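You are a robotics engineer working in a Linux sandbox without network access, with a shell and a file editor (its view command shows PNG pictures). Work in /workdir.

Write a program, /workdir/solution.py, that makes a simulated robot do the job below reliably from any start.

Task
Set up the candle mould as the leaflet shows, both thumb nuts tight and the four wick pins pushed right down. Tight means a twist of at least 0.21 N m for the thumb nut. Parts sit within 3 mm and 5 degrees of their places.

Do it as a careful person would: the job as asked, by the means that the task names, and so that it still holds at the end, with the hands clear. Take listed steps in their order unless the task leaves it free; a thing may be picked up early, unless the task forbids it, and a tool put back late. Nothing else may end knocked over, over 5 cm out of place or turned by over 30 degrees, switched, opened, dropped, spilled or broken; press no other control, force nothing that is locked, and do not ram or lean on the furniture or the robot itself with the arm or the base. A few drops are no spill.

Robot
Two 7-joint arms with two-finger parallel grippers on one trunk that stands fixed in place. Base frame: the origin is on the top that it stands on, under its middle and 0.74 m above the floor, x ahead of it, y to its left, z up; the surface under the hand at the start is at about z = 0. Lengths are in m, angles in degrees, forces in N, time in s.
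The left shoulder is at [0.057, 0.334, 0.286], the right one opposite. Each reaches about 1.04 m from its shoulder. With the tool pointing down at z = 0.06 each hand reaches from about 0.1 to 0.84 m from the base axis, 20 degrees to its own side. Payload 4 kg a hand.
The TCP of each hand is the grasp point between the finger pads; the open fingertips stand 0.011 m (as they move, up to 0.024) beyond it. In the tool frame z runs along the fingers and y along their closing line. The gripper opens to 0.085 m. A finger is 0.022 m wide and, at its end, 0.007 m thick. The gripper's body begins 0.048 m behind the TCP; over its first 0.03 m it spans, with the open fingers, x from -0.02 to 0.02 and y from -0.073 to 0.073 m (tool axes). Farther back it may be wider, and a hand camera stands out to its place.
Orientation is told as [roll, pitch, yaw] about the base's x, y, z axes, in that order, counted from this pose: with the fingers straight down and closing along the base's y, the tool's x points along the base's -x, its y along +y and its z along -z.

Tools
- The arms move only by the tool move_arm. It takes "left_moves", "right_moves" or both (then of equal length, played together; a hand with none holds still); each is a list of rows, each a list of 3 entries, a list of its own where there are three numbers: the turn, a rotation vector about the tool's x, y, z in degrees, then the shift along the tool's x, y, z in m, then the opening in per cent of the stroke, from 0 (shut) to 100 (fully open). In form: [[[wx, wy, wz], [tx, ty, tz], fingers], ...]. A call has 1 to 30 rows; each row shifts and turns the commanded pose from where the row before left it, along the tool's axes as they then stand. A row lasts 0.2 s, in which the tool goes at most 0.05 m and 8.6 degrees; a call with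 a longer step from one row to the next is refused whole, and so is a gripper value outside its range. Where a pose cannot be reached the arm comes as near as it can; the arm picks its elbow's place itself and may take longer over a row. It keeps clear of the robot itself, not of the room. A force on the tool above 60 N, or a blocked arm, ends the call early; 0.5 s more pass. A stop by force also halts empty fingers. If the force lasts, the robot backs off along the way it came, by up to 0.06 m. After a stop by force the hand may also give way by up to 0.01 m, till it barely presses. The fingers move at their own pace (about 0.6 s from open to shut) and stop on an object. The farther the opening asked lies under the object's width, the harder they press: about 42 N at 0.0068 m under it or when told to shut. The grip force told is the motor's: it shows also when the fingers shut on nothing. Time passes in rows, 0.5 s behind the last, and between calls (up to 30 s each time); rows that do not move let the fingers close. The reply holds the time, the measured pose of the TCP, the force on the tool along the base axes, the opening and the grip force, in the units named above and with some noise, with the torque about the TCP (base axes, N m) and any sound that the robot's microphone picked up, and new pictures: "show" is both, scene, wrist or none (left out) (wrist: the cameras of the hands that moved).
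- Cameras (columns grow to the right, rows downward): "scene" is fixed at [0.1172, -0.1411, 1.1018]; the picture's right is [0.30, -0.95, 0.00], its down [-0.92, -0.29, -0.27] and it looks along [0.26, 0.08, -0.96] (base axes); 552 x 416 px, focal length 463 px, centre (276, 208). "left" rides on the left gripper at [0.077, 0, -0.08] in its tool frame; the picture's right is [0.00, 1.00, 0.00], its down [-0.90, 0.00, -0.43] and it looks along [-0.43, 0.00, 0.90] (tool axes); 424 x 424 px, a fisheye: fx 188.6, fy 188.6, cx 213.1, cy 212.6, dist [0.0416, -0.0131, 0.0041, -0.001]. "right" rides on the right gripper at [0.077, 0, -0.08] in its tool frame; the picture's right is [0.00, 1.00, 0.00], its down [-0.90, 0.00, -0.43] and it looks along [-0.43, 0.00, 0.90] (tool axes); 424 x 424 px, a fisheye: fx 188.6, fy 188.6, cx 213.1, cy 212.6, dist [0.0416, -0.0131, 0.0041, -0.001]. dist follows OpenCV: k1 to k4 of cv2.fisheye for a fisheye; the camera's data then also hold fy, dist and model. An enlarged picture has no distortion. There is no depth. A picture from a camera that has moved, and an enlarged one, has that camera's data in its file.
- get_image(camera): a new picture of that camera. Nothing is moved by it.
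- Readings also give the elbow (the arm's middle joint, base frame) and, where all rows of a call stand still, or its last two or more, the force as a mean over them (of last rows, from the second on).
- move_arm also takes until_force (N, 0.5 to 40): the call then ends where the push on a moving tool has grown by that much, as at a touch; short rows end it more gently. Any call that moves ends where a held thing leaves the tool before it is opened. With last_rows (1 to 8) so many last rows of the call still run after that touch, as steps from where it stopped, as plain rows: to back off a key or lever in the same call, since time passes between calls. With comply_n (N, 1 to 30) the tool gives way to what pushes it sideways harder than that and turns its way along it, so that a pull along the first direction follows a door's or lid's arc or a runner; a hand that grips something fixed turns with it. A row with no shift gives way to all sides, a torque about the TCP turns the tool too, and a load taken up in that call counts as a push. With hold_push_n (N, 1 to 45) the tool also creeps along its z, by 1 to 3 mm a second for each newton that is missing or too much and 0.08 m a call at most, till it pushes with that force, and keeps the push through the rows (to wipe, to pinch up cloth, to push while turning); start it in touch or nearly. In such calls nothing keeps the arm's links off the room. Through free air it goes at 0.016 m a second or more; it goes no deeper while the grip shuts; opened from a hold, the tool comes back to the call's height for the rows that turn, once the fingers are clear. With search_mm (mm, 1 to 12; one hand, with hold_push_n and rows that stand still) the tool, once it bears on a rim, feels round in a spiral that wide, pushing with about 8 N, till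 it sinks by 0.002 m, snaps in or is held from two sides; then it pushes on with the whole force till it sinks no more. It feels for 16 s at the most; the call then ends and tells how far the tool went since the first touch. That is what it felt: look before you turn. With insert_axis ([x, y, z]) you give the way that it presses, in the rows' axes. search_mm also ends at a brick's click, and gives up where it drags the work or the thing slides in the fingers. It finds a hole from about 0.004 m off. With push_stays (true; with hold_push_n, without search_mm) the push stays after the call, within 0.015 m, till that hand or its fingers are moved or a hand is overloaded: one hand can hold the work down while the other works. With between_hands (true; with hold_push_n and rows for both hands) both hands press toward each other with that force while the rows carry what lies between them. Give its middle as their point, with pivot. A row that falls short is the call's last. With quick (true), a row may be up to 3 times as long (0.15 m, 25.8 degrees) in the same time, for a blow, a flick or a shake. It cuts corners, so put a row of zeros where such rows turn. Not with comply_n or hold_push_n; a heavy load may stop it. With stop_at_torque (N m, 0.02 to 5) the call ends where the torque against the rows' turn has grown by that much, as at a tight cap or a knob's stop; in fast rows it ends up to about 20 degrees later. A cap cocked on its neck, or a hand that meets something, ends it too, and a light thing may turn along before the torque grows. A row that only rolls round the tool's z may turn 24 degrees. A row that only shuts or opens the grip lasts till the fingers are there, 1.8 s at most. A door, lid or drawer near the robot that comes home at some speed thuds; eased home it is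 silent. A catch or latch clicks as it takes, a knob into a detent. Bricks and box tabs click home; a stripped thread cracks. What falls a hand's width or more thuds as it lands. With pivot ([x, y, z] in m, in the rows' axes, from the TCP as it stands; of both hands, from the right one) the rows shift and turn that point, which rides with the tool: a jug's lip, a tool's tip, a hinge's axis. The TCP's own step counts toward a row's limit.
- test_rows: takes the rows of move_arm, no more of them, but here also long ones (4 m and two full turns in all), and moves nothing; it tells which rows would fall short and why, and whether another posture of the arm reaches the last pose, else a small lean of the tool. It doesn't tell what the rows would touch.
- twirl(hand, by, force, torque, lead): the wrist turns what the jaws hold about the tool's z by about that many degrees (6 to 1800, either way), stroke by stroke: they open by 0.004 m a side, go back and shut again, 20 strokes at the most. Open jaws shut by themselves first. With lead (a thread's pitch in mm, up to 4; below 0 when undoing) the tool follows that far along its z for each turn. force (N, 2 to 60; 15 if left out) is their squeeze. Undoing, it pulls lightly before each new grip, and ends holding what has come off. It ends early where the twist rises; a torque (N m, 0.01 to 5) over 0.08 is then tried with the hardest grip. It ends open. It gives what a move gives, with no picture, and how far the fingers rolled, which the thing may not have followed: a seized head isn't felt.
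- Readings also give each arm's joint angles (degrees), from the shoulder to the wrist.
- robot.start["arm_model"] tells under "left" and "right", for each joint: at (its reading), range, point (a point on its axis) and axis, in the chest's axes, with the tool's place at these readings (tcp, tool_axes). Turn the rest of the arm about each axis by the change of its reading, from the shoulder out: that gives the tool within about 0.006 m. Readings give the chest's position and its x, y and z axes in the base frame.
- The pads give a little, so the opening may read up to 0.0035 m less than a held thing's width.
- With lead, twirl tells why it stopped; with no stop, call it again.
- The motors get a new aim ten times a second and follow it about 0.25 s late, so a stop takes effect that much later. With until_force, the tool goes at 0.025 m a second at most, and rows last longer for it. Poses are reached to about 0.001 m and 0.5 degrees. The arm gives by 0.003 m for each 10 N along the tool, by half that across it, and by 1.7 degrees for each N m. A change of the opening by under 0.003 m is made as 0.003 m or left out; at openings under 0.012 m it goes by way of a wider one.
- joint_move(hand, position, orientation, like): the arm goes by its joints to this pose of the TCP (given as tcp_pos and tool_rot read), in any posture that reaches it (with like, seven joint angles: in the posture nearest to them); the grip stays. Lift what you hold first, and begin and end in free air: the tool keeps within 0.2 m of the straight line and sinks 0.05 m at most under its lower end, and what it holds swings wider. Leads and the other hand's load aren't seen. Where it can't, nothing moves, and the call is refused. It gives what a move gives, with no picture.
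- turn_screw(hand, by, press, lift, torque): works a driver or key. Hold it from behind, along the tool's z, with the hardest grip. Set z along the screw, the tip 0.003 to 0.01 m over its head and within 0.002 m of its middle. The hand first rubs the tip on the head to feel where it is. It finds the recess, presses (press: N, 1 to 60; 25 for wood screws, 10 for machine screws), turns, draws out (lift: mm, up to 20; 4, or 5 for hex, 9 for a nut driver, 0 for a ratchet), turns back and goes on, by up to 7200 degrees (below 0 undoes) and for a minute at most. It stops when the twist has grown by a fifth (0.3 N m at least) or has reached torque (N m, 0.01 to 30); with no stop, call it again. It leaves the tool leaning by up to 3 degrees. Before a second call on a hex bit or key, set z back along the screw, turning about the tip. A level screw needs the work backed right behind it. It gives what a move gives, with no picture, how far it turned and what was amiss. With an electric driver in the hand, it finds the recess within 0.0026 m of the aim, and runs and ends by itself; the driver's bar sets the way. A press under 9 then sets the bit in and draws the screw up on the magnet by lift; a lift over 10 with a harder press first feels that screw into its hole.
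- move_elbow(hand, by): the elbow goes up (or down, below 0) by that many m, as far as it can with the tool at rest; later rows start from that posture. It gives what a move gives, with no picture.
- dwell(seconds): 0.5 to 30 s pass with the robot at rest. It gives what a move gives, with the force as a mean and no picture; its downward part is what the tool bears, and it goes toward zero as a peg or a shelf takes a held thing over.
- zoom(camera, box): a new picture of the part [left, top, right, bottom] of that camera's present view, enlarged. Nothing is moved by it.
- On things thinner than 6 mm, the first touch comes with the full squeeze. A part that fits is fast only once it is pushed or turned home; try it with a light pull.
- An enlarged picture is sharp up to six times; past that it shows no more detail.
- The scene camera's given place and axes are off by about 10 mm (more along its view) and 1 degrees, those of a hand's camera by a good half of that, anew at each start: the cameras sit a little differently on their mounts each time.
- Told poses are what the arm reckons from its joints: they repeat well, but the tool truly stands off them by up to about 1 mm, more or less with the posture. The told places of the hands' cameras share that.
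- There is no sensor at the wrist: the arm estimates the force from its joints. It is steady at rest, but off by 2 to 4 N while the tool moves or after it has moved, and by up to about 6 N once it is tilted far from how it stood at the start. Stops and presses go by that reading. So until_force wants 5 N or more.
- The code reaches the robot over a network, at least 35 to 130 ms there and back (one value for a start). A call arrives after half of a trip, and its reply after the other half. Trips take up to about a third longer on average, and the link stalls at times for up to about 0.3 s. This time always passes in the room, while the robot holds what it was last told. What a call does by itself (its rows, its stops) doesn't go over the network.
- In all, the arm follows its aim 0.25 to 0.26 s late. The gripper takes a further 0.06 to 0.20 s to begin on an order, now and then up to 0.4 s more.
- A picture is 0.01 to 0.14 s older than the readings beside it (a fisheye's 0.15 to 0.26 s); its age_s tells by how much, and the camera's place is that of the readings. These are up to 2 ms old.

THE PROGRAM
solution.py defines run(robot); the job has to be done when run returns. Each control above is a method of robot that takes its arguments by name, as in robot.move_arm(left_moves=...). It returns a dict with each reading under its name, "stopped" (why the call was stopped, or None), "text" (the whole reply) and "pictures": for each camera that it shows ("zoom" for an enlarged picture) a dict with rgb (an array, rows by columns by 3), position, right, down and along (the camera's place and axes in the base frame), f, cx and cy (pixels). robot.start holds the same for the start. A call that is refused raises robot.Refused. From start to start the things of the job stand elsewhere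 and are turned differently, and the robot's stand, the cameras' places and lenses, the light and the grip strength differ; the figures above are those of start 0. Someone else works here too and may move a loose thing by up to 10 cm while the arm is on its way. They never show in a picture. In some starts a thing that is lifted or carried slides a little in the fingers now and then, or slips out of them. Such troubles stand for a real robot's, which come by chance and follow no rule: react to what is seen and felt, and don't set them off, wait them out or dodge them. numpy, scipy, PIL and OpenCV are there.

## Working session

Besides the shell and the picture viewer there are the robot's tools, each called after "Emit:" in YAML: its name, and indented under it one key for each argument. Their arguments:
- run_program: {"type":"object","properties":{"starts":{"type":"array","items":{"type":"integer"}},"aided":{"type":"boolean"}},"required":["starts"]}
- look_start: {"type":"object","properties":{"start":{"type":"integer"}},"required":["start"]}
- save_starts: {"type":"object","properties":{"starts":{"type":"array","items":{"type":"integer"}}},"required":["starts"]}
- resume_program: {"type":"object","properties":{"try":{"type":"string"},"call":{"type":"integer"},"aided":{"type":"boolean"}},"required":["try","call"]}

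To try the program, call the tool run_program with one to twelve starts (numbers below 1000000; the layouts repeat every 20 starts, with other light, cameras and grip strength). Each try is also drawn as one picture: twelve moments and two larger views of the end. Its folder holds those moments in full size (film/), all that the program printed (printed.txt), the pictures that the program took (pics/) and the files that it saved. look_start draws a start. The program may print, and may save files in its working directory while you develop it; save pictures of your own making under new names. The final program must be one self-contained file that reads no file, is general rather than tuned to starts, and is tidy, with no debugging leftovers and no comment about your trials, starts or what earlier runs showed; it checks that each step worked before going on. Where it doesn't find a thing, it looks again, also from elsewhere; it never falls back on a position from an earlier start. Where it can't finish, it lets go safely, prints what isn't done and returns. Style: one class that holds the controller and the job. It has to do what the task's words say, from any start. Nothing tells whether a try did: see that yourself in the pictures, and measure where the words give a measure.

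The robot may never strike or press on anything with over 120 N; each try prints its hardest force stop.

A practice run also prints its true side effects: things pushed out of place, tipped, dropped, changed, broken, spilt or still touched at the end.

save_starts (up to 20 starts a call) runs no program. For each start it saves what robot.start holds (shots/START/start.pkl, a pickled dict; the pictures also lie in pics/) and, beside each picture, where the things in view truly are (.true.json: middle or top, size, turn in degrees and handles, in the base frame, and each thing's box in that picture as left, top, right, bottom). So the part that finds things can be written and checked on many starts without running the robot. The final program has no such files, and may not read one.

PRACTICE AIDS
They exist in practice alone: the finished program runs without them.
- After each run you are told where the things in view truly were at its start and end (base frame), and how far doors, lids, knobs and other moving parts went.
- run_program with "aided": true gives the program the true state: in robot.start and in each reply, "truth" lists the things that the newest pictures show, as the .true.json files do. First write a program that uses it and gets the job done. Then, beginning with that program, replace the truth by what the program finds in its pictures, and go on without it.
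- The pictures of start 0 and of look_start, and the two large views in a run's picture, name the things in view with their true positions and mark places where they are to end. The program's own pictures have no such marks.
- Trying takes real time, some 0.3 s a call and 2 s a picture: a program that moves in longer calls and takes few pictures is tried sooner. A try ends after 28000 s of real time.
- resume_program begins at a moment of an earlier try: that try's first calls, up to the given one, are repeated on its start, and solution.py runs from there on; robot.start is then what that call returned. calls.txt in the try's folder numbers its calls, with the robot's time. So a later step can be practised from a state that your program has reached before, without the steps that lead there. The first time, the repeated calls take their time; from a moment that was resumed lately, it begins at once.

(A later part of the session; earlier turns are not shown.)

```bash
cd /workdir && sed -n 1,330p src/d_job.py
```

```text
    def locate(self, arm, thing, span):
        """Measures a loose thing within span (mm) of where it was; tells whether it is there."""
        form, long = SHAPES[thing.kind], thing.kind in LONG
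        points, pivot = body_points(form, thing.pose), thing.pose if long else hub(thing)
        reach = 0.2 if long else 0.025 if is_racked(thing) else 0.055
        views = [self.zoom(arm, points[norm(points - pivot[:3, 3], axis=1) < reach], span * MM)]
        if long:
            views += [self.zoom(arm, apply(thing.pose, np.array([(0, 0, 0.01), (x, 0, 0.01)])), 0.03)
                      for x in (-0.12, 0.12)]
        sigmas = (5, 5, 2, 3, 1, 3) if long else (5, 5, *leeway(thing))
        spans = (span, span, 4 * thing.askew, 0, 0, span / 5 if long else sigmas[5] / 2)
        with self.leaving_out([thing]):
            found = measure(views, [(form, inv(pivot) @ thing.pose)], pivot, sigmas, spans, self.scene())
        if found.match < 0.5 or found.count < 15:
            return False
        if is_racked(thing):
            thing.pose = shift(*found.pose[:2, 3], thing.pose[2, 3]) @ spin(heading(thing.pose))
        else:
            thing.pose = found.pose @ inv(pivot) @ thing.pose
        return True

    def locate_base(self, arm, spots):
        """Measures the mould, with closer looks at the spots (its own mm)."""
        screens = bodies(self.loose)
        if arm.held:
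            screens.append((SHAPES[arm.held.kind], self.tool(arm) @ arm.held.in_hand))
        views = [self.zoom(arm, corners(SHAPES['base'], self.base), 0.005)]
        views += [self.zoom(arm, apply(self.base, np.array(spot) * MM), 0.035) for spot in spots]
        level = shift(*self.base[:2, 3]) @ spin(heading(self.base))
        found = measure(views, self.assembly(), level, (5, 5, 0.3, 0.002, 0.002, 2), (7, 7, 0, 0, 0, 1.5), screens)
        if found.match < 0.33 or found.count < 60:
            self.lost.append(('base', self.base))
            raise Trouble('the mould is not where it was')
        self.base = found.pose

    def look_in_hand(self, arm):
        """Measures how the held part sits between the fingers, searching ever wider if it has slid."""
        thing, tool = arm.held, self.tool(arm)
        form, pose = SHAPES[thing.kind], tool @ thing.in_hand
        points = body_points(form, pose)
        if thing.kind in LONG:
            points = points[apply(inv(tool), points)[:, 0] > -0.06]
        views = [self.zoom(arm, points, 0.008)]
        pivot = tool @ shift(z=(fingertip(thing.width) - 8) * MM)
        best = Bag(pose=pivot, match=0.35)
        for spans in (None, (3, 0, 4, 0, 3, 0), (8, 0, 14, 0, 14, 0)):
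            found = measure(views, [(form, inv(pivot) @ pose)], pivot, (3, 0.3, 3, 0.5, 3, 0.4), spans, self.scene())
            if found.match > best.match + 0.1 and found.count > 25:
                best = found
            if best.match > 0.75:
                break
        thing.in_hand = inv(tool) @ best.pose @ inv(pivot) @ pose

    def inspect(self, arm, kind, seat):
        """The pose of a part that has been let go at its seat, though perhaps not yet right down."""
        form, proud = SHAPES[kind], 6 * (kind in ('nut', 'pin'))
        pose = shift(z=proud * MM) @ self.base @ seat
        points = body_points(form, pose)
        views = [self.zoom(arm, points[points[:, 2] > points[:, 2].max() - 0.03], 0.008 + proud * MM)]
        found = measure(views, [(form, np.eye(4))], pose, (1.5, 1.5, 1 + proud, 0.3, 0.3, 0.2),
                        (2, 2, 1.4 * proud, 0, 0, 0), self.scene())
        return found.pose if found.match > 0.45 else None

    # ------------------------------------------------------------ survey

    def chart(self, arm):
        tiles = [self.view(arm, [left, top, left + 140, top + 140]) for top in (25, 135) for left in (20, 142, 264)]
        limbs = []
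        for other in self.arms:
            pose, points, _ = self.forward(other, self.joints(other))
            chain = [points[1] * (1, 1, 0), points[1], points[3], apply(pose, (0, 0, -WRIST))]
            chain += [pose[:3, 3]] * (other is not arm)
            limbs += [point for ends in zip(chain, chain[1:]) for point in np.linspace(*ends, 12)]
        return make_chart(self.view(arm), tiles, limbs)

    def tour(self, charts, stations):
        """Adds a chart from high above each station, or from as near as the arm gets, and yields after each."""
        for side, ahead, left in stations:
            arm, wanted = self.arms[side < 0], at_height(self.bench @ shift(ahead, left), 0.42)
            way = self.home(arm)[:3, 3] - wanted[:3, 3]
            poses = (shift(*(way * part)) @ wanted @ spin(yaw * side) @ DOWN
                     for part, yaw in product(np.arange(0, 1, 0.1), (45, 90, 0, 135, -45)))
            pose = next((pose for pose in poses if self.posture(arm, pose) is not None), None)
            if pose is not None and not arm.held and all(apart(pose, chart.whole.tool) > 0.06 for chart in charts):
                with suppress(Trouble):
                    self.travel(arm, pose)
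                    self.fingers(arm, 85)
                    charts.append(self.chart(arm))
                    yield

    @staticmethod
    def home(arm):
        return shift(0.25, 0.19 * arm.side, 0.42) @ spin(0, -10) @ DOWN

    def first_look(self):
        """Raises both hands, calibrates their cameras and finds how the bench lies before the robot."""
        for arm in self.arms:
            self.move(arm, self.home(arm), rest=0)
        for arm in self.arms:
            for yaw in (0, 40, 80):
                self.swing(arm, self.home(arm) @ spin(-yaw * arm.side))
                if self.calibrate(arm):
                    break
        charts = [self.chart(arm) for arm in self.arms]
        for kind, behind in (('bar', 0.0), ('base', 0.1)):
            for thing in find_things(charts, kind, 1):
                self.bench = shift(*thing.pose[:2, 3]) @ spin(heading(thing.pose) % 180 - 90) @ shift(behind)
                self.wall = self.bench @ shift(x=0.17)
                return charts
        self.bench = shift(x=0.3)
        return charts

    def missing(self, kind):
        """How many parts of this kind are neither on the mould nor known to lie loose."""
        kinds = [other for other, _ in self.built] + [self.placed] + [thing.kind for thing in self.loose]
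        return len(SEATS[kind].places) - kinds.count(kind)

    def survey(self):
        """Looks from one place after another till the mould and all its parts are found, and maps the rest."""
        charts = self.first_look()
        for _ in self.tour(charts, STATIONS):
            if len(charts) > 3 and (self.base is not None or self.find_base(charts)):
                self.take_stock(charts)
                for kind in filter(self.missing, SEATS) if len(charts) > 4 else ():
                    if kind not in LONG and self.examine(kind, self.suspects(charts, kind, True)):
                        self.take_stock(charts)
                if not any(map(self.missing, SEATS)):
                    break
        if self.base is None:
            raise Trouble('the base is not to be seen')

    def find_base(self, charts):
        bases = find_things(charts, 'base', 1)
        if self.built:
            bases = [confirm(charts, Bag(kind='base', pose=pose, contrast=1), self.assembly(), ())
                     for pose in [self.base] + [base.pose @ spin(yaw) for base in bases for yaw in (0, 180)]]
            bases = [base for base in bases if base.match > 0.45]
        if bases:
            pose = max(bases, key=lambda base: base.match).pose
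            self.base = pose @ spin(180 * (self.base is not None and pose[:3, 0] @ self.base[:3, 0] < 0))
        return bool(bases)

    def find_missing(self, charts, kind):
        self.loose += find_things(charts, kind, self.missing(kind), [Bag(kind='base', pose=self.base)] + self.loose)

    def outlines(self):
        leaflet = [] if self.leaflet is None else [(LEAFLET, self.leaflet)]
        return [body_points(form, pose) for form, pose in self.scene() + leaflet] + self.stand()

    def take_stock(self, charts):
        """Finds the parts as they are laid out, the furniture, and what else stands on the table."""
        for kind in filter(self.missing, list(LOOKS)[1:]):
            self.find_missing(charts, kind)
        pins = [thing for thing in self.loose if thing.kind == 'pin']
        pins = [pin for pin in pins if in_rack(pin, pins)]
        if self.leaflet is None and len(pins) > 1:
            self.leaflet, self.wall = find_furniture(charts, pins)
            self.bench[:3, :3] = self.wall[:3, :3]
        self.clutter, self.table = clutter_heights(charts, self.outlines())
        for thing in [Bag(kind='base', pose=self.base)] + self.loose:
            radius, top = STANDS.get(thing.kind, (0.17 if thing.kind == 'base' else 0.05, 1))
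            self.table |= around(thing.pose, radius)
            np.minimum(self.clutter, top, out=self.clutter, where=around(thing.pose, radius))

    def suspects(self, charts, kind, anywhere):
        """Places that may hold a missing part: first by its colour, then new blobs; as a rule on the table only."""
        blobs = (clutter_heights(charts, self.outlines())[0] > 0) & (widen(self.clutter, 6) == 0)
        places = [at_height(thing.pose, LOOKS[kind].height * MM)[:3, 3] for thing in round_candidates(charts, kind)
                  if thing.contrast > (0.33 if anywhere else 0.5) * LOOKS[kind].full]
        pins = [hub(thing) @ frame(self.bench[:3, :3]) for thing in self.loose if thing.kind == kind == 'pin']
        places = [apply(pin, (0, side * 0.039, 0)) for pin in pins for side in (-1, 1)] + places
        table = widen(np.float32(self.table), -10) > 0
        places = [place for place in places + blob_places(charts, kind, blobs)
                  if anywhere or table[tuple(map_cells(place))]]
        return sorted(places, key=lambda place: not table[tuple(map_cells(place))])

    def examine(self, kind, places):
        """Looks closely at a few of the places for missing parts, and notes them however they lie."""
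        heights, looks, before = self.height_map(), 0, len(self.loose)
        taken = [hub(Bag(kind=kind, pose=pose)) for form, pose in self.scene() if form is SHAPES[kind]]
        for place in places:
            spot = shift(*place)
            if looks == 3 or not self.missing(kind):
                break
            if heights[tuple(map_cells(place))] > 0.15 or any(apart(spot, pose) < 0.016 for pose in taken):
                continue
            if any(other == kind and apart(spot, pose) < 0.016 for other, pose in self.looked_at):
                continue
            self.looked_at.append((kind, spot))
            with suppress(Trouble):
                view = self.zoom(self.go_over(place), place, 0.07 if kind == 'tube' else 0.055)
                floor, looks = np.median(heights[around(spot, 0.012)]), looks + 1
                screens = [(form, pose) for form, pose in self.scene() if form is not SHAPES['base']]
                thing = identify(view, kind, place, floor, screens)
                if thing and all(norm((hub(thing) - pose)[:3, 3]) > 0.011 for pose in taken):
                    self.loose.append(thing)
                    taken.append(hub(thing))
                    self.clutter[around(hub(thing), 0.025)] = 0
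        return len(self.loose) > before

    def seek(self, kind, near):
        """Looks for the mould or for a missing part, first where it was last and then ever farther off."""
        charts, self.looked_at = [], []
        if kind not in (*LONG, 'base') and self.examine(kind, [at_height(near, 0.012)[:3, 3]]):
            return
        stations = sorted(STATIONS, key=lambda station: apart(self.bench @ shift(*station[1:]), near))
        for _ in self.tour(charts, stations):
            if len(charts) > 1:
                if kind in LONG:
                    self.find_missing(charts, kind)
                elif kind != 'base':
                    self.examine(kind, self.suspects(charts[-6:], kind, len(charts) > 5))
                if self.find_base(charts) if kind == 'base' else not self.missing(kind):
                    return

    # ---------------------------------------------------------- planning

    def ladders(self, without=(), goal=None):
        """Maps of the obstacles, ever less grown, each with the cost of needing it."""
        with self.leaving_out(without):
            return [[(widen(heights, margin), cost) for margin, cost in margins]
                    for heights, margins in ((self.height_map(goal), MARGINS), (self.clutter, CLUTTER_MARGINS))]

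    def reaches(self, kind, pose, grasp, hold, ladders, rolls):
        """The ways in which the arms can hold a part at this pose; each has a cost."""
        opened = np.vstack([hand_points(hold.width), hand_points(hold.width + 2 * FINGER_ROOM)])
        middle, ways = shift(z=SHAPES[kind].size[2] / 2 * MM), []
        for yaw, roll in product(range(0, 360, 180 if kind in LONG else 10), both_ways(rolls)):
            turned = spin(yaw) @ middle @ spin(0, 0, roll) @ inv(middle)
            tool = pose @ turned @ grasp
            if not all(is_clear(ladder[-1][0], apply(tool, opened[::9])) for ladder in ladders):
                continue
            above = self.hover(tool, tool[2, 3] - underside(kind, pose))
            postures = [(arm, self.posture(arm, tool), self.posture(arm, above)) for arm in self.arms]
            postures = [(arm, low, high) for arm, low, high in postures
                        if low is not None and high is not None and abs(high - low).max() < 1.5]
            points = apply(tool, opened if postures else opened[:1])
            squeeze = sum(next((cost for grown, cost in ladder if is_clear(grown, points)), np.inf)
                          for ladder in ladders)
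            for arm, low, high in postures if squeeze < np.inf else ():
                repeats = sum(arm is other and apart(tool, tried) < 0.03 and norm(twist(inv(tool) @ tried)) < 0.4
                              for other, tried in self.failed)
                ways.append(Bag(arm=arm, turned=turned, tool=tool, above=above, joints=high,
                                cost=squeeze + abs(roll) / 4 + 10 * repeats + 2 * (abs(low[6]) > 2.6)))
        return ways

    def can_pick(self, thing, limit=np.inf):
        """Tells whether some grip gets at the thing for less than this cost."""
        ladders, kind = self.ladders([thing]), thing.kind
        return any(way.cost < limit for ends in either_end(thing) for hold in GRIPS[kind]
                   for tilt in both_ways(hold.tilts) for way in
                   self.reaches(kind, thing.pose @ ends, grasp_pose(kind, hold, tilt), hold, ladders, hold.rolls))

    def plan(self, things, goal, seating):
        """The best way to bring one of the things to the goal pose, or None."""
        kind, best = things[0].kind, None
        around_goal = self.ladders(things * (len(things) == 1), goal)
        choices = [(thing, ends, ladders) for thing in things for ladders in [self.ladders([thing])]
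                   for ends in either_end(thing)]
        holds = [(tilt, hold) for hold in GRIPS[kind] if hold.seats or not seating for tilt in both_ways(hold.tilts)]
        for tilt, hold in sorted(holds, key=lambda pair: abs(pair[0])):
            if best and best.cost < abs(tilt) / 5 + 2 * (tilt != best.tilt):
                continue
            grasp = grasp_pose(kind, hold, tilt)
            puts = self.reaches(kind, goal, grasp, hold, around_goal, (0,))
            for thing, ends, ladders in choices if puts else ():
                for pick in self.reaches(kind, thing.pose @ ends, grasp, hold, ladders, hold.rolls):
                    arm = pick.arm
                    approach = abs(pick.joints - self.joints(arm)).max() / 3 + 0.7 * arm.parked
                    for put in (put for put in puts if put.arm is arm):
                        cost = abs(tilt) / 5 + pick.cost + put.cost + approach + abs(put.joints - pick.joints).max() / 3
                        cost += abs(put.joints[6]) * (kind == 'nut')
                        if best is None or cost < best.cost:
                            best = Bag(cost=cost, arm=arm, thing=thing, hold=hold, tilt=tilt, grasp=grasp, pick=pick,
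                                       turned=ends @ pick.turned, put=put, spot=None if seating else goal)
        return best

    def open_spots(self, kind, rests, near, shun):
        """Well spread poses on open table for a part, the nearest to the poses near first."""
        heights = widen(np.maximum(self.height_map(), self.clutter), 26 if kind in LONG else 45)
        for pose, size in [(self.base, (380, 200, 1))] + [(hub(thing), (260, 260, 1)) for thing in shun]:
            raise_map(heights, corners(shape(size), pose), 1)
        spots = [at_height(self.bench @ shift(x, y), 0) @ rest
                 for rest, x, y in product(rests, np.arange(-0.32, 0.1, 0.04), np.arange(-0.5, 0.5, 0.04))]
        spots = [spot for spot in spots for outline in [body_points(SHAPES[kind], spot)[::5]]
                 if outline[:, 0].min() > 0.1 and is_clear(heights, outline * (1, 1, 0))]
        chosen = []
        for spot in sorted(spots, key=lambda spot: sum(apart(spot, pose) for pose in near)):
            if all(apart(spot, other) > 0.07 or norm(twist(inv(spot) @ other)) > 1 for other in chosen):
                chosen.append(spot)
        return chosen[:14]

    def plan_by_table(self, thing, seat, shun=()):
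        """A way to set the thing down where the next grip brings it on toward its seat, or None.

        A part that cannot be stood up in one go is laid on its side first.
        """
        kind, plans = thing.kind, []
        upright = [spin(yaw) for yaw in (90, 45, 135, 0)] if kind in LONG else [np.eye(4)]
        lying = [] if kind in LONG else [pose for pose in lying_poses(kind, 90) if lean(pose) < 100]
        for rests in [upright] * (kind != 'pin' and lean(thing.pose) < 135) + [lying]:
            for spot in self.open_spots(kind, rests, (seat, thing.pose), shun):
                seating = rests is upright or kind == 'pin'
                with self.leaving_out([thing]):
                    onward = self.plan([Bag(kind=kind, pose=spot)], seat if seating else shift(*spot[:2, 3]), seating)
                plan = onward and onward.pick.cost < 4 and self.plan([thing], spot, False)
                if plan:
                    plan.cost += onward.cost + 5
                    plans.append(plan)
                if len(plans) == 3:
                    break
            if plans:
                return min(plans, key=lambda plan: plan.cost)
        return None

    def plan_room(self, thing):
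        """A way to move the loose neighbour that shuts the thing in, or None."""
        def distance(other):
            return norm((body_points(SHAPES[other.kind], other.pose) - hub(thing)[:3, 3])[:, :2], axis=1).min()

        for other in sorted((other for other in self.loose if other is not thing and other.kind != 'pin'), key=distance)[:3]:
            with self.leaving_out([other]):
                helps = self.can_pick(thing)
            plan = helps and self.plan_by_table(other, self.base @ seat_pose(other.kind, 0), [thing])
            if plan:
                return plan
        return None

    def choose(self, things, seat):
```

```bash
cd /workdir && sed -n 331,660p src/d_job.py
```

```text
        """The best plan toward the seat: straight there, by way of the table, or by making room first."""
        plans = [self.plan(things, seat, True)]
        for thing in things:
            if not any(plan and plan.cost < 14 + 10 * (plan.spot is not None) for plan in plans):
                plans.append(self.plan_by_table(thing, seat) if self.can_pick(thing) else None)
        for thing in things:
            if not any(plans):
                plans.append(self.plan_room(thing))
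        if not any(plans):
            raise Trouble(f'no {things[0].kind} can be reached')
        return min(filter(None, plans), key=lambda plan: plan.cost)

    # ---------------------------------------------------------- handling

    def busy_arm(self):
        return next((arm for arm in self.arms if arm.held), None)

    @contextmanager
    def trying(self, arm, way):
        """Makes later plans shun this way of reaching unless what is done with it works."""
        self.failed.append((arm, way.tool))
        yield
        self.failed.pop()

    def close_in(self, plan):
        """Brings the open fingers round the planned thing, measuring it on the way, and grips it."""
        arm, thing, hold = plan.arm, plan.thing, plan.hold
        tips = apply(plan.pick.tool, hand_points(hold.width))[:, 2].min()
        over = max(body_points(SHAPES[thing.kind], thing.pose)[:, 2].max() - tips, 0) + 0.014
        for span, height in ((12, over), (5, 0)):
            if not self.locate(arm, thing, span):
                self.loose = [other for other in self.loose if other is not thing]
                self.lost.append((thing.kind, hub(thing)))
                raise Trouble(f'the {thing.kind} is not where it was')
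            goal = shift(z=height) @ thing.pose @ plan.turned @ plan.grasp
            if height:
                self.move(arm, at_height(goal, self.tool(arm)[2, 3]), rest=0)
            if self.feel(arm, goal, step=0.01 if height else 0.005) > 3:
                raise Trouble(f'the hand cannot get at the {thing.kind}')
        self.fingers(arm, 0)
        if abs(self.width(arm) - hold.width) > 4:
            self.fingers(arm, hold.width + 2 * FINGER_ROOM)
            raise Trouble(f'the {thing.kind} is not gripped properly')

    def fetch(self, plan):
        """Picks the planned thing up."""
        arm, thing = plan.arm, plan.thing
        with self.trying(arm, plan.pick):
            self.fingers(arm, plan.hold.width + 2 * FINGER_ROOM)
            self.travel(arm, self.hover(plan.pick.tool))
            self.close_in(plan)
        x, _, z = (inv(self.tool(arm)) @ thing.pose @ plan.turned)[:3, 3]
        thing.in_hand, thing.width = frame(plan.grasp[:3, :3].T, (x, 0, z)), self.width(arm)
        self.loose = [other for other in self.loose if other is not thing]
        arm.held, arm.plan = thing, plan
        self.rise(arm)

    def holding(self, arm, pose, height=0.0):
        """The tool's pose that holds the part height (mm) above this pose."""
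        return shift(z=height * MM) @ pose @ inv(arm.held.in_hand)

    def offsets(self, arm, pose):
        """How far the held part's mouths are from where this pose would put them (mm)."""
        points = mouths(arm.held.kind)
        return (apply(self.tool(arm) @ arm.held.in_hand, points) - apply(pose, points)) / MM

    def release(self, arm):
        thing, arm.held = arm.held, None
        self.fingers(arm, thing.width + 2 * FINGER_ROOM - 2)

    def set_down(self, arm, spot):
        """Puts the held part down in this pose and withdraws the hand."""
        thing, tool = arm.held, self.holding(arm, spot)
        self.travel(arm, self.hover(tool, tool[2, 3] - underside(thing.kind, spot)))
        self.look_in_hand(arm)
        self.feel(arm, self.holding(arm, spot, 8), step=0.01)
        self.feel(arm, self.holding(arm, spot, -4), 6, 0.003)
        thing.pose = shift(*self.offsets(arm, spot).mean(0)[:2] * MM) @ spot
        thing.askew = thing.askew and underside(thing.kind, spot) > 0.002
        self.release(arm)
        self.loose.append(thing)
        self.rise(arm)

    def take(self, kind, seat):
        """Gets a part of this kind into a grip that can seat it; returns the arm that holds it."""
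        arm = self.busy_arm()
        if arm:
            plan = arm.plan
            puts = self.reaches(kind, seat, plan.grasp, plan.hold, self.ladders(goal=seat), (0,)) * (plan.spot is None)
            plan.put = min((put for put in puts if put.arm is arm), key=lambda put: put.cost, default=None)
            if plan.put and plan.put.cost < 30:
                return arm
            self.put_back(arm)
        for _ in range(6):
            things = [thing for thing in self.loose if thing.kind == kind]
            if not things:
                self.lost.append((kind, self.base))
                raise Trouble(f'no {kind} is to be seen')
            on_mould = [thing for thing in things if overlaps(thing, Bag(kind='base', pose=self.base))]
            plan = self.choose(on_mould[:1] or things, seat)
            self.carry_out(plan)
            if plan.spot is None:
                return plan.arm
        raise Trouble(f'the {kind} cannot be gripped for its seat')

    def carry_out(self, plan):
        """Fetches the planned thing, and sets it down again if it is bound for the table."""
        self.fetch(plan)
        if plan.spot is not None:
            with self.trying(plan.arm, plan.put):
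                self.set_down(plan.arm, plan.spot @ plan.put.turned)

    def put_back(self, arm):
        self.set_down(arm, arm.held.pose @ arm.plan.turned)

    def look_ahead(self):
        """Moves parts to open places if the stack that is to grow on the base would shut them in."""
        for thing in [thing for thing in self.loose if thing.kind in ('plate', 'spacer', 'bar', 'nut')]:
            built, self.built = self.built, STEPS[:STEPS.index((thing.kind, SEATS[thing.kind].places[0]))]
            with self.leaving_out([other for other in self.loose if other.kind in dict(self.built)]):
                shut_in, self.built = not self.can_pick(thing, 9), built
            plan = shut_in and not self.busy_arm() and self.plan_by_table(thing, self.base @ seat_pose(thing.kind, 0))
            if plan:
                self.carry_out(plan)

    # ----------------------------------------------------------- fitting

    def aim(self, arm, seat):
        """Brings the held part over its seat and measures both."""
        kind, entry, above = arm.held.kind, SEATS[arm.held.kind].entry, arm.plan.put.above
        if kind in LONG:
            poses = [shift(*(self.base[:3, 1] * side + (0, 0, 0.02))) @ above for side in (-0.1, 0.1)]
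            poses = [pose for pose in poses if self.posture(arm, pose) is not None] or [above]
            self.travel(arm, min(poses, key=lambda pose: (inv(self.bench) @ pose)[0, 3]))
            self.look_in_hand(arm)
            self.locate_base(arm, [(x, 0, 150) for x in RODS])
            self.move(arm, self.holding(arm, self.base @ seat, entry + 30))
        else:
            spots = [seat[:3, 3] / MM + (0, 0, entry)]
            self.travel(arm, above)
            self.look_in_hand(arm)
            self.locate_base(arm, spots)
            if self.offsets(arm, self.base @ seat)[0, 2] > entry + 60:
                self.feel(arm, self.holding(arm, self.base @ seat, entry + 30), step=0.01)
                self.locate_base(arm, spots)

    def line_up(self, arm, goal, height):
        """Holds the part just above its way in, as exactly as the arm can."""
        self.feel(arm, self.holding(arm, goal, height + 5))
        self.look_in_hand(arm)
        for _ in range(4):
            self.feel(arm, self.holding(arm, goal, height))
            if norm(self.offsets(arm, goal)[:, :2], axis=1).max() < 0.5:
                return

    def engage(self, arm, seat):
        """Starts the held part on its seat, shifting it after each miss; returns the pose that let it in."""
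        kind, goal = arm.held.kind, self.base @ seat
        entry, play, probe = SEATS[kind].entry, SEATS[kind].play, 8 if kind in LONG else 6
        errors = np.random.default_rng().standard_t(5, (400, 3)) * SEATS[kind].scatter
        guesses = [goal @ shift(x * MM, y * MM) @ spin(yaw) for x, y, yaw in errors]
        places = np.array([apply(guess, mouths(kind))[:, :2] for guess in guesses])
        belief = np.ones(len(guesses))

        def chance(tried):
            return (1 + np.tanh((play - norm(places - tried, axis=2) / MM) / 0.6)) / 2

        for _ in range(9):
            self.line_up(arm, goal, entry + 3)
            tried = chance(apply(self.tool(arm) @ arm.held.in_hand, mouths(kind))[:, :2])
            for force in (7,) if kind in LONG else (7, 11):
                if self.feel(arm, self.holding(arm, goal, entry - probe), force, 0.003) < 1.5:
                    break
            self.look_in_hand(arm)
            depths = entry - self.offsets(arm, goal)[:, 2]
            inside = depths > probe - 2.5
            if inside.all():
                return goal
            belief *= np.where(inside, tried, 1 - tried).prod(1) + 0.01
            goal = guesses[np.argmax([belief @ chance(place).prod(1) for place in places])]
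            self.move(arm, shift(z=(depths.max() + 6) * MM) @ self.tool(arm), step=0.005, rest=0)
        raise Trouble(f'the {kind} does not go in')

    def lower(self, arm, goal, height):
        """Slides the engaged part down till it rests within height (mm) of the goal, working it if it sticks."""
        kind = arm.held.kind
        for attempt in range(4):
            if attempt > 1:
                path = [(0, 0, 0)] + [(np.cos(k) * attempt / 2, np.sin(k) * attempt / 2, -3) for k in range(8)] + [(0, 0, -3)]
                self.send(arm, [((0, 0, 0), way * MM @ self.tool(arm)[:3, :3]) for way in np.diff(path, axis=0)])
            self.feel(arm, self.holding(arm, goal, -5), 12 if attempt else 7, 0.004)
            self.look_in_hand(arm)
            heights = self.offsets(arm, goal)[:, 2]
            if heights.max() < height:
                return
            if np.ptp(heights) > 5:
                self.feel(arm, self.holding(arm, goal, heights.max() + 2), 14)
        if self.feel(arm, self.holding(arm, goal, SEATS[kind].entry + 8), 14) > 5:
            self.release(arm)
        raise Trouble(f'the {kind} sticks above its seat')

    def twirl(self, arm, by, torque=NUT_TORQUES[0]):
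        """Turns the nut between the fingers; tells whether it withstood the torque from the start."""
        reply = self.call('twirl', hand=arm.name, by=by, force=20, torque=torque, lead=np.sign(by) * THREAD_PITCH)
        arm.opening = self.width(arm)
        return 'torque asked' in reply['text'] and abs(reply['fingers rolled']) < 30

    def tighten(self, arm, seat):
        """Runs the nut that sits on its rod down till it is tight, backing it off if it binds on the way.

        If the fingers slide on a nut that is down, it has had all they can give: less is asked to prove that.
        """
        hold, tight, torques = GRIPS['nut'][0], False, list(NUT_TORQUES)
        self.fingers(arm, hold.width + 2 * FINGER_ROOM + 2)
        for _ in range(12):
            pose = self.inspect(arm, 'nut', seat)
            if pose is None:
                break
            height = (inv(self.base @ seat) @ pose)[2, 3] / MM
            if tight and height < 2.5:
                return
            goal = shift(*pose[:3, 3]) @ spin(heading(self.tool(arm) @ DOWN)) @ grasp_pose('nut', hold, 0)
            if self.feel(arm, goal) > 3:
                break
            if tight:
                self.twirl(arm, -240)
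            torque = torques.pop(0) if height < 1 and len(torques) > 1 else torques[0]
            tight = self.twirl(arm, float(np.clip(360 * (height + 2) / THREAD_PITCH, 360, 1800)), torque)
        raise Trouble('the nut does not get tight')

    def press(self, arm, seat):
        """Presses a pin that stands in the mould right down with the shut fingertips."""
        grasp = grasp_pose('pin', grip(0, SHAPES['pin'].size[2]), 0)
        touch = shift(*(self.base @ seat)[:3, 3]) @ spin(heading(self.tool(arm) @ DOWN)) @ grasp
        self.move(arm, shift(z=0.025) @ touch, step=0.01, rest=0)
        self.fingers(arm, 0)
        self.feel(arm, shift(z=-0.008) @ touch, 15, 0.002)
        for _ in range(3):
            self.send(arm, [STILL] * 10, hold_push_n=PIN_PUSH)
            if abs(self.tool(arm)[2, 3] - touch[2, 3]) < 2 * MM:
                return
        raise Trouble('the pin does not go right down')

    def put_on(self, kind, seat):
        """Fetches a part and lets go of it on its seat; returns the arm that did."""
        arm = self.take(kind, self.base @ seat)
        seat = seat @ arm.plan.put.turned
        with self.trying(arm, arm.plan.put):
            self.aim(arm, seat)
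        self.placed = kind
        goal = self.engage(arm, seat)
        self.lower(arm, self.base @ seat if kind == 'pin' else goal, {'nut': 8.5, 'pin': 12}.get(kind, 3))
        if kind == 'nut':
            arm.held = None
            self.twirl(arm, 360)
        else:
            self.release(arm)
        self.rise(arm)
        return arm

    def install(self, kind, place):
        """Fits one part of this kind at this place along the mould (mm), or finishes what a former try began."""
        seat, arm = seat_pose(kind, place), None
        if self.busy_arm() or not self.placed:
            self.placed = None
            arm = self.put_on(kind, seat)
        if arm is None or lean(self.tool(arm) @ DOWN) > 20 or self.inspect(arm, kind, seat) is None:
            arm = self.go_over((self.base @ seat)[:3, 3])
            self.locate_base(arm, [seat[:3, 3] / MM])
            if self.inspect(arm, kind, seat) is None:
                self.placed = None
                self.lost.append((kind, self.base @ seat))
                raise Trouble(f'the {kind} is not on its seat')
        if kind == 'nut':
            self.tighten(arm, seat)
        elif kind == 'pin':
            self.press(arm, seat)
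        self.rise(arm)
        self.built.append((kind, place))
        self.placed = None

    # ----------------------------------------------------------- the job

    def persist(self, step, *arguments):
        """Does a step; after a mishap it lifts the hands, seeks what got lost and tries again."""
        for attempt in range(TRIES):
            try:
                for arm in self.arms * (attempt > 0):
                    self.rise(arm)
                while self.lost:
                    kind, near = self.lost.pop()
                    if kind == 'base' or self.missing(kind):
                        self.seek(kind, near)
                return step(*arguments)
            except Trouble as trouble:
                last = trouble
        raise last

    def withdraw(self):
        """Puts back whatever a hand still holds and turns both arms aside."""
        for arm in self.arms:
            with suppress(Trouble):
                self.rise(arm)
                if arm.held:
                    self.put_back(arm)
        for arm in self.arms:
            with suppress(Trouble):
                self.park(arm)

    def work(self):
        try:
            self.survey()
            for kind, place in STEPS:
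                if (kind, place) == ('tube', CELLS[0]):
                    with suppress(Trouble):
                        self.persist(self.look_ahead)
                self.persist(self.install, kind, place)
        except Exception as trouble:
            left = [kind for kind, _ in STEPS[len(self.built):]]
            print(f'Stopped: {trouble}. Not done:', ', '.join(f'{left.count(kind)} x {kind}' for kind in dict.fromkeys(left)))
        finally:
            self.withdraw()


def run(robot):
    MouldSetter(robot).work()
```

```bash
cd /workdir && cat dev/tail.py dev/x_drop.py dev/x_fast.py dev/live.py dev/t21.py dev/t22.py dev/t23.py
```

```text
# ---- development only
import pickle, time, traceback, sys, os
_count=[0]; _t0=time.time(); SAVE=True
_logf=[]
def log(*a):
    if not _logf: _logf.append(open('log.txt','w'))
    print(*a,file=_logf[0],flush=True)
np.set_printoptions(precision=1,suppress=True,linewidth=200)
def P(p): return f"{p[:3,3]*1000}{twist(p)/DEG}"
_truth={}
def _note(r):
    T=r.get('truth')
    if T is not None:
        _truth['last']=T
        for t in T:
            if 'nut' in t['name'] and not _truth.get('nut'): _truth['nut']=1; log('NUT',t)
def _logcall(control,kw,r):
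    a=kw.get('hand') or ('left' if 'left_moves' in kw else 'right' if 'right_moves' in kw else None)
    if a:
        extra=[l for l in r['text'].split('\n') if not l.startswith(('left','right','chest','time_s','stopped','truth'))]
        opts=' '.join(f'{k[:5]}={v}' for k,v in kw.items() if k not in('left_moves','right_moves','hand','position','orientation','like'))
        log(f"      #{_count[0]} t{r['time_s']:.0f} {control[:5]} {a[0]} {opts} {np.array(r[a+'_tcp_pos'])*1000} {np.array(r[a+'_tool_rot'])} F{np.array(r[a+'_force'])} T{np.round(np.array(r[a+'_wrist_torque'])*100).astype(int)} w{r[a+'_width']*1000:.1f} g{r[a+'_gripper_force']:.0f}",(r['stopped'] or '').replace('the force on the tool changed by as much as was asked','TOUCH').split('; the commanded')[0][:130],*[e[:400] for e in extra])
class _Spy:
    def __init__(s,r): s._r=r
    def __getattr__(s,k):
        f=getattr(s._r,k)
        if k in('start','Refused'): return f
        def g(**kw):
            if time.time()-_t0>MAXREAL[0]: raise SystemExit('real time is up')
            try: r=f(**kw)
            except Exception as e: log('      REFUSED',k,str(e)[:300]); raise
            _count[0]+=1; _note(r); _logcall(k,kw,r)
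            if k in('zoom','get_image'):
                for p in r['pictures'].values(): _truth['pic']=p
            return r
        return g
MAXREAL=[9000]
_view=MouldSetter.view
def _v(self,*a,**k):
    v=_view(self,*a,**k); v.n=_count[0]; v.pic=_truth['pic']; return v
MouldSetter.view=_v
_chart=MouldSetter.chart; _mc=make_chart; _raw=[]
def make_chart(whole,tiles,limbs):
    _raw.append(([dict(pic=v.pic,pose=v.pose,tool=v.tool,boxes=v.boxes,dist=v.dist) for v in [whole]+tiles],limbs))
    if SAVE: pickle.dump(_raw[-1],open(f'chart{_count[0]:04d}.pkl','wb'))
    _raw.clear(); return _mc(whole,tiles,limbs)
_measure=measure; _quiet=[0]
def _pack(views): return [dict(pic=v.pic,pose=v.pose,tool=v.tool,boxes=v.boxes,dist=v.dist) for v in views]
def _kind(f): return [k for k in SHAPES if SHAPES[k] is f][0]
def _draw(views,parts,screens,name):
    ims=[]
    for v in views:
        im=((v.rgb[:,:,::-1]/255.)**.7*255).astype(np.uint8).copy()
        s=parts and sight(v,parts,parts[0][1],screens)
        if s and len(s.points):
            uv,n,_=edge_pixels(s,np.eye(4)); off,w=find_edges(v,uv,n,2.)
            for u,o,ww in zip(uv,off,w): cv2.circle(im,tuple(int(a) for a in u*16),8,(0,255,0) if ww>0 and abs(o)<1.3 else (0,0,255),-1,cv2.LINE_AA,4)
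        ims.append(im)
    cv2.imwrite(name,np.hstack(ims))
def measure(views,parts,pivot,sigmas,spans=None,screens=()):
    r=_measure(views,parts,pivot,sigmas,spans,screens)
    if not _quiet[0]:
        who=sys._getframe(1).f_code.co_name
        log(f"    fit {who} {_kind(parts[0][0])} #{views[0].n} {P(inv(pivot)@r.pose)} m{r.match:.2f} n{r.count}")
        if SAVE and _truth.get('drawn')!=views[0].n:
            _truth['drawn']=views[0].n
            _draw(views,[(f,r.pose@p) for f,p in parts],screens,f'f{views[0].n:04d}.jpg')
            if r.match<.7 or who=='inspect': pickle.dump((_pack(views),[(_kind(f),p) for f,p in parts],pivot,r.pose,[(_kind(f),p) for f,p in screens]),open(f'f{views[0].n:04d}.pkl','wb'))
    return r
_identify=identify
def identify(view,kind,place,floor,screens):
    views=[view]
    _quiet[0]+=1; t=time.process_time()
    try: b=_identify(view,kind,place,floor,screens)
    finally: _quiet[0]-=1
    log(f'    identify {kind} #{views[0].n} at {place*1000} floor {floor*1000:.0f} cpu {time.process_time()-t:.0f}',b and f'{hub(b)[:3,3]*1000} lean {lean(b.pose):.0f} askew {b.askew} m{b.match:.2f} n{b.count}')
    _draw(views,b and [(SHAPES[kind],b.pose)],screens,f'i{views[0].n:04d}.jpg')
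    pickle.dump((_pack(views),kind,place,[(_kind(f),p) for f,p in screens],_truth.get('last'),floor),open(f'i{views[0].n:04d}.pkl','wb'))
    return b
def _wrap(name,show=None,quiet=False):
    f=getattr(MouldSetter,name)
    def g(self,*a,**k):
        t=time.process_time(); _quiet[0]+=quiet
        try: r=f(self,*a,**k)
        except Exception as e:
            log(f'!! {name}: {type(e).__name__} {e}' if type(e) is RuntimeError else traceback.format_exc()); raise
        finally: _quiet[0]-=quiet
        if show:
            try: log(f'  {name} {time.process_time()-t:.0f}s',show(self,r,*a))
            except Exception: log(traceback.format_exc())
        return r
    setattr(MouldSetter,name,g)
def _state(s):
    d={k:v for k,v in s.__dict__.items() if k not in('robot','now','arms','failed')}
    d.update(clutter=s.clutter.astype(np.float16),arms=[(a.mount,a.parked,a.opening,a.held) for a in s.arms],now={k:v for k,v in s.now.items() if k not in('pictures','truth')})
    pickle.dump(d,open(f'state{_count[0]:04d}.pkl','wb'))
def _plan(p): return p and f"{p.arm.name} cost {p.cost:.1f} pick {p.pick.cost:.1f} put {p.put.cost:.1f} w{p.hold.width} tilt {p.tilt} {p.thing.kind} at {p.thing.pose[:3,3]*1000} lean {lean(p.thing.pose):.0f}"+(f" SPOT {p.spot[:2,3]*1000} lean {lean(p.spot):.0f}" if p.spot is not None else '')
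def _things(s): return ' '.join(f"{t.kind[:3]}{hub(t)[:2,3]*1000}{getattr(t,'evidence',0):.2f}"+'*'*t.askew for t in s.loose)
_wrap('take_stock',lambda s,r,c:f"{len(c)} charts base {s.base is not None and P(s.base)} "+_things(s))
_wrap('first_look',lambda s,r:P(s.bench))
_wrap('calibrate',lambda s,r,a:f'{r} {P(a.mount)}')
_wrap('choose',lambda s,r,*a:_plan(r))
for _n in ('fetch','aim','press','tighten','take','go_over','set_down','survey','locate_base','persist','travel','withdraw'): _wrap(_n)
_wrap('seek',lambda s,r,k,near:f'{k} {near[:3,3]*1000} missing {k!="base" and s.missing(k)}')
_wrap('suspects',lambda s,r,c,k,a:f'{k} {a} '+' '.join(str(np.rint(p[:2]*1000).astype(int)) for p in r[:10]))
_wrap('look_ahead',lambda s,r:'')
_wrap('twirl',lambda s,r,a,*b:f'{b} {r}')
_wrap('inspect',lambda s,r,a,k,seat:f'{k} {r is not None and P(inv(s.base@seat)@r)}')
_wrap('lower',lambda s,r,a,goal,d:a.held.kind+P(inv(goal)@s.tool(a)@a.held.in_hand))
_wrap('line_up',lambda s,r,a,goal,d:f'{a.held.kind} {s.offsets(a,goal).ravel()}')
_wrap('engage',lambda s,r,a,seat:f'{a.held.kind} nudge {P(inv(s.base@seat)@r)} at {s.offsets(a,r).ravel()}')
_wrap('find_base',lambda s,r,c:f'{r} {s.base is not None and P(s.base)}')
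_wrap('install',lambda s,r,k,x:(_state(s),f'=========== {k} {x} done at call {_count[0]}, t {s.now["time_s"]:.0f}, real {time.time()-_t0:.0f} cpu {time.process_time():.0f}')[1])
def _hush(f):
    def g(*a,**k):
        _quiet[0]+=1
        try: return f(*a,**k)
        finally: _quiet[0]-=1
    return g
confirm=_hush(confirm); find_furniture=_hush(find_furniture)
_sv=MouldSetter.survey
def _survey(s,*a):
    r=_sv(s,*a); _state(s); return r
MouldSetter.survey=_survey
_sk=MouldSetter.seek; MAXSEEK=[6]
def _seek(s,*a):
    _truth['sk']=_truth.get('sk',0)+1; _state(s); log('  SEEK',a[0],a[1][:3,3]*1000)
    if _truth['sk']>MAXSEEK[0]: raise SystemExit('too many seeks')
    return _sk(s,*a)
MouldSetter.seek=_seek
def restore(robot,f):
    s=MouldSetter.__new__(MouldSetter); d=pickle.load(open(f,'rb')); st=pickle.load(open(os.path.dirname(f)+'/start.pkl','rb'))
    class R: start=st
    s.__init__(R); s.robot=_Spy(robot); d.pop('now'); s.now.update(robot.start)
    for a,x in zip(s.arms,d.pop('arms')): a.mount,a.parked,a.opening,a.held=x
    s.__dict__.update(d); s.clutter=s.clutter.astype(np.float32); _count[0]=int(f[-8:-4]); pickle.dump(st,open('start.pkl','wb')); return s
def job(s): s.work()
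def run(robot):
    pickle.dump({k:v for k,v in robot.start.items()},open('start.pkl','wb'))
    s=MouldSetter(_Spy(robot))
    try: job(s)
    except BaseException: log(traceback.format_exc()); print(traceback.format_exc()[-400:])
    import resource
    print('built',len(s.built),'MB',resource.getrusage(resource.RUSAGE_SELF).ru_maxrss//1024); _state(s)
START=int(os.getcwd().split('start')[-1])
DROPS={136:{'plug':(1,4),'tube':(2,)},138:{'plug':(2,),'spacer':(1,),'nut':(1,),'pin':(2,)},149:{'plug':(1,3),'pin':(1,)},146:{'tube':(1,),'spacer':(2,),'nut':(2,),'bar':(2,)}}.get(START,{})
if DROPS: MouldSetter.tighten=lambda s,a,seat: None; MAXSEEK[0]=10
_fetch=MouldSetter.fetch; _n={}; _rng=np.random.default_rng(START)
def _drop(s,plan):
    _fetch(s,plan); k=plan.thing.kind; _n[k]=_n.get(k,0)+1; a=plan.arm
    if _n[k] in DROPS.get(k,()):
        j0=s.joints(a); j1=plan.put.joints
        for f in (.5,.35,.2,0):
            p=s.forward(a,j0+(j1-j0)*f)[0]
            if abs(apply(inv(s.base),p[:3,3])[1])>.14 and s.posture(a,p) is not None: break
        if f: s.travel(a,p)
        way=s.tool(a)[:3,:3].T@unit((s.forward(a,j0+(j1-j0)*(f+.05))[0][:3,3]-p[:3,3])*(1,1,0))*.015
        s.call('move_arm',**{a.name+'_moves':[[[0,0,0],way.tolist(),0 if i<1 else min(100,(a.held.width+12)/.85)] for i in range(4)]}); a.opening=a.held.width+12
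        s.call('dwell',seconds=3); log('DROPPED',k,s.tool(a)[:3,3]*1000)
        a.held=None; s.lost.append((k,s.tool(a)))
        r=s.robot.get_image(camera='scene'); log('TRUTH',[(t['name'],t.get('centre'),t.get('foot_top_z')) for t in r['truth'] if k in t['name']])
        raise Trouble('dropped on purpose')
MouldSetter.fetch=_drop
MouldSetter.tighten=lambda s,a,seat: None
import os,pickle,glob,time,sys
exec(''.join(open('/workdir/src/'+f).read() for f in sorted(os.listdir('/workdir/src'))))
np.set_printoptions(precision=1,suppress=True,linewidth=200)
NAMES={'silicone plug':'plug','mould tube':'tube','wick pin':'pin','pouring plate':'plate','pin guide bar':'bar','spacer':'spacer','mould base':'base','thumb nut':'nut'}
def P(p): return f"{p[:3,3]*1000}{twist(p)/DEG}"
def mkv(d):
    v=make_view(d['pic'],d['pose']); v.tool=d['tool']; v.boxes=d['boxes']; v.dist=d['dist']; return v
def load_chart(f):
    vs,limbs=pickle.load(open(f,'rb')); vs=[mkv(d) for d in vs]; return make_chart(vs[0],vs[1:],limbs)
def chart_pic(ch):
    l=ch.colours
    return np.uint8(np.clip(np.dstack([l['light']+2*l['blue'],l['light']+l['yellow'],l['light']+2*l['red']+l['yellow']])*90+128,0,255)*(0.3+0.7*ch.seen[...,None]))[::-1,::-1]
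def load_state(run,n=None):
    d0=f'/workdir/runs/{run}/'; fs=sorted(glob.glob(d0+'state*.pkl')); f=fs[-1] if n is None else d0+f'state{n:04d}.pkl'
    d=pickle.load(open(f,'rb')); st=pickle.load(open(d0+'start.pkl','rb'))
    class R: start=st
    s=MouldSetter(R)
    old='placed' not in d
    for a,x in zip(s.arms,d.pop('arms')):
        a.parked,a.opening,a.held=x[1:4]
        if not old: a.mount=x[0]
    s.now.update(d.pop('now',{}))
    for t in d['loose']: t.askew=getattr(t,'askew',False)
    s.__dict__.update(d); s.clutter=s.clutter.astype(np.float32); return s
def map_pic(s,x0=-.05,x1=.75,y0=-.65,y1=.65):
    im=cv2.applyColorMap(np.uint8(np.clip(s.height_map()/0.3,0,1)**.5*255),cv2.COLORMAP_BONE)
    c=s.clutter>0; im[c,2]=np.uint8(np.clip(100+s.clutter[c]/.29*155,0,255)); im[c,0]//=2
    (r0,c0),(r1,c1)=map_cells(np.array([[x0,y0,0],[x1,y1,0]]))
    return im[r0:r1,c0:c1][::-1,::-1]
def crop(im,x0=-.05,x1=.75,y0=-.65,y1=.65):
    (r0,c0),(r1,c1)=map_cells(np.array([[x0,y0,0],[x1,y1,0]])); return im[::-1,::-1][r0:r1,c0:c1][::-1,::-1]
exec(open('/workdir/dev/live.py').read())
for f in sys.argv[1:]:
    vs,kind,place,screens,T,*fl=pickle.load(open(f,'rb')); views=[mkv(d) for d in vs]; screens=[(SHAPES[k],p) for k,p in screens if k!='base']
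    near=[(np.array(t['centre'])*1000,round(t['foot_top_z'][0]*1000),round(t['foot_top_z'][1]*1000)) for t in (T or []) if kind in t['name'] and norm(np.array(t['centre'][:2])-place[:2])<.045]
    t=time.process_time(); b=identify(views[0],kind,place,fl[0] if fl else 0,screens)
    v=views[0]; c=b and np.median(tints(sample(v.rgb, project(v, hub(b)[:3,3] + BALL * 0.6 * LOOKS[kind].face[1] * MM)) / (np.median(v.rgb, (0, 1)) + 1))[LOOKS[kind].colour])/LOOKS[kind].full
    print(f[14:],c and round(c,2),kind,place[:2]*1000,'TRUE',near,'->',b and f'{hub(b)[:3,3]*1000} lean {lean(b.pose):.0f} askew {b.askew} m{b.match:.2f} n{b.count}',f'{time.process_time()-t:.0f}s',flush=True)
exec(open('/workdir/dev/live.py').read())
sys.path.insert(0,'/workdir/dev'); from mont import mont
def draw(v,parts,screens):
    im=((v.rgb[:,:,::-1]/255.)**.7*255).astype(np.uint8).copy()
    s=parts and sight(v,parts,parts[0][1],screens)
    if s and len(s.points):
        uv,n,_=edge_pixels(s,np.eye(4)); off,w=find_edges(v,uv,n,2.)
        for u,o,ww in zip(uv,off,w): cv2.circle(im,tuple(int(a) for a in u*16),8,(0,255,0) if ww>0 and abs(o)<1.3 else (255,0,255),-1,cv2.LINE_AA,4)
    return im
if __name__=='__main__':
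  ims=[]
  for f in sys.argv[1:]:
    vs,kind,place,screens,T,*fl=pickle.load(open('/workdir/runs/'+f,'rb')); views=[mkv(d) for d in vs]; screens=[(SHAPES[k],p) for k,p in screens if k!='base']
    b=identify(views[0],kind,place,fl[0] if fl else 0,screens); print(f,views[0].rgb.shape,views[0].f,views[0].noise,b and (b.match,b.count,lean(b.pose)))
    ims.append(draw(views[0],b and [(SHAPES[kind],b.pose)],screens))
  mont(ims,'/workdir/v/a.png',min(3,len(ims)),600)
exec(open('/workdir/dev/live.py').read())
import re,collections
want=sys.argv[1]; R=collections.defaultdict(list)
for d in sys.argv[2:]:
    who={}
    for l in open(d+'/log.txt'):
        m=re.match(r'\s+fit (\w+) (\w+) #(\d+) .* m(\S+) n(\d+)',l)
        if m: who.setdefault(int(m[3]),(m[1],m[2],float(m[4]),int(m[5])))
    for f in sorted(glob.glob(d+'/f*.pkl')):
        w=who.get(int(f[-8:-4]))
        if not w or w[1]!=want: continue
        vs,parts,pivot,res,scr=pickle.load(open(f,'rb')); views=[mkv(v) for v in vs]; parts=[(SHAPES[k],p) for k,p in parts]; scr=[(SHAPES[k],p) for k,p in scr]
        sg,sp={'inspect':((1.5,1.5,1,.3,.3,.2),(2,2,0,0,0,0)),'locate':((5,5,.3,.1,.1,.01),(12,12,0,0,0,0)),'look_in_hand':((3,.3,3,.5,3,.4),None)}[w[0]]
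        r=measure(views,parts,pivot,sg,sp,scr); R[w[0]].append([w[2],r.match,w[3],r.count,*(inv(res)@r.pose)[:3,3]*1000,*(inv(pivot)@r.pose)[:3,3]*1000])
np.set_printoptions(precision=2)
for k,v in R.items():
    v=np.array(v); print(k,len(v),'\n min',v.min(0),'\n med',np.median(v,0),'\n max',v.max(0),'\n sd ',v.std(0))
```

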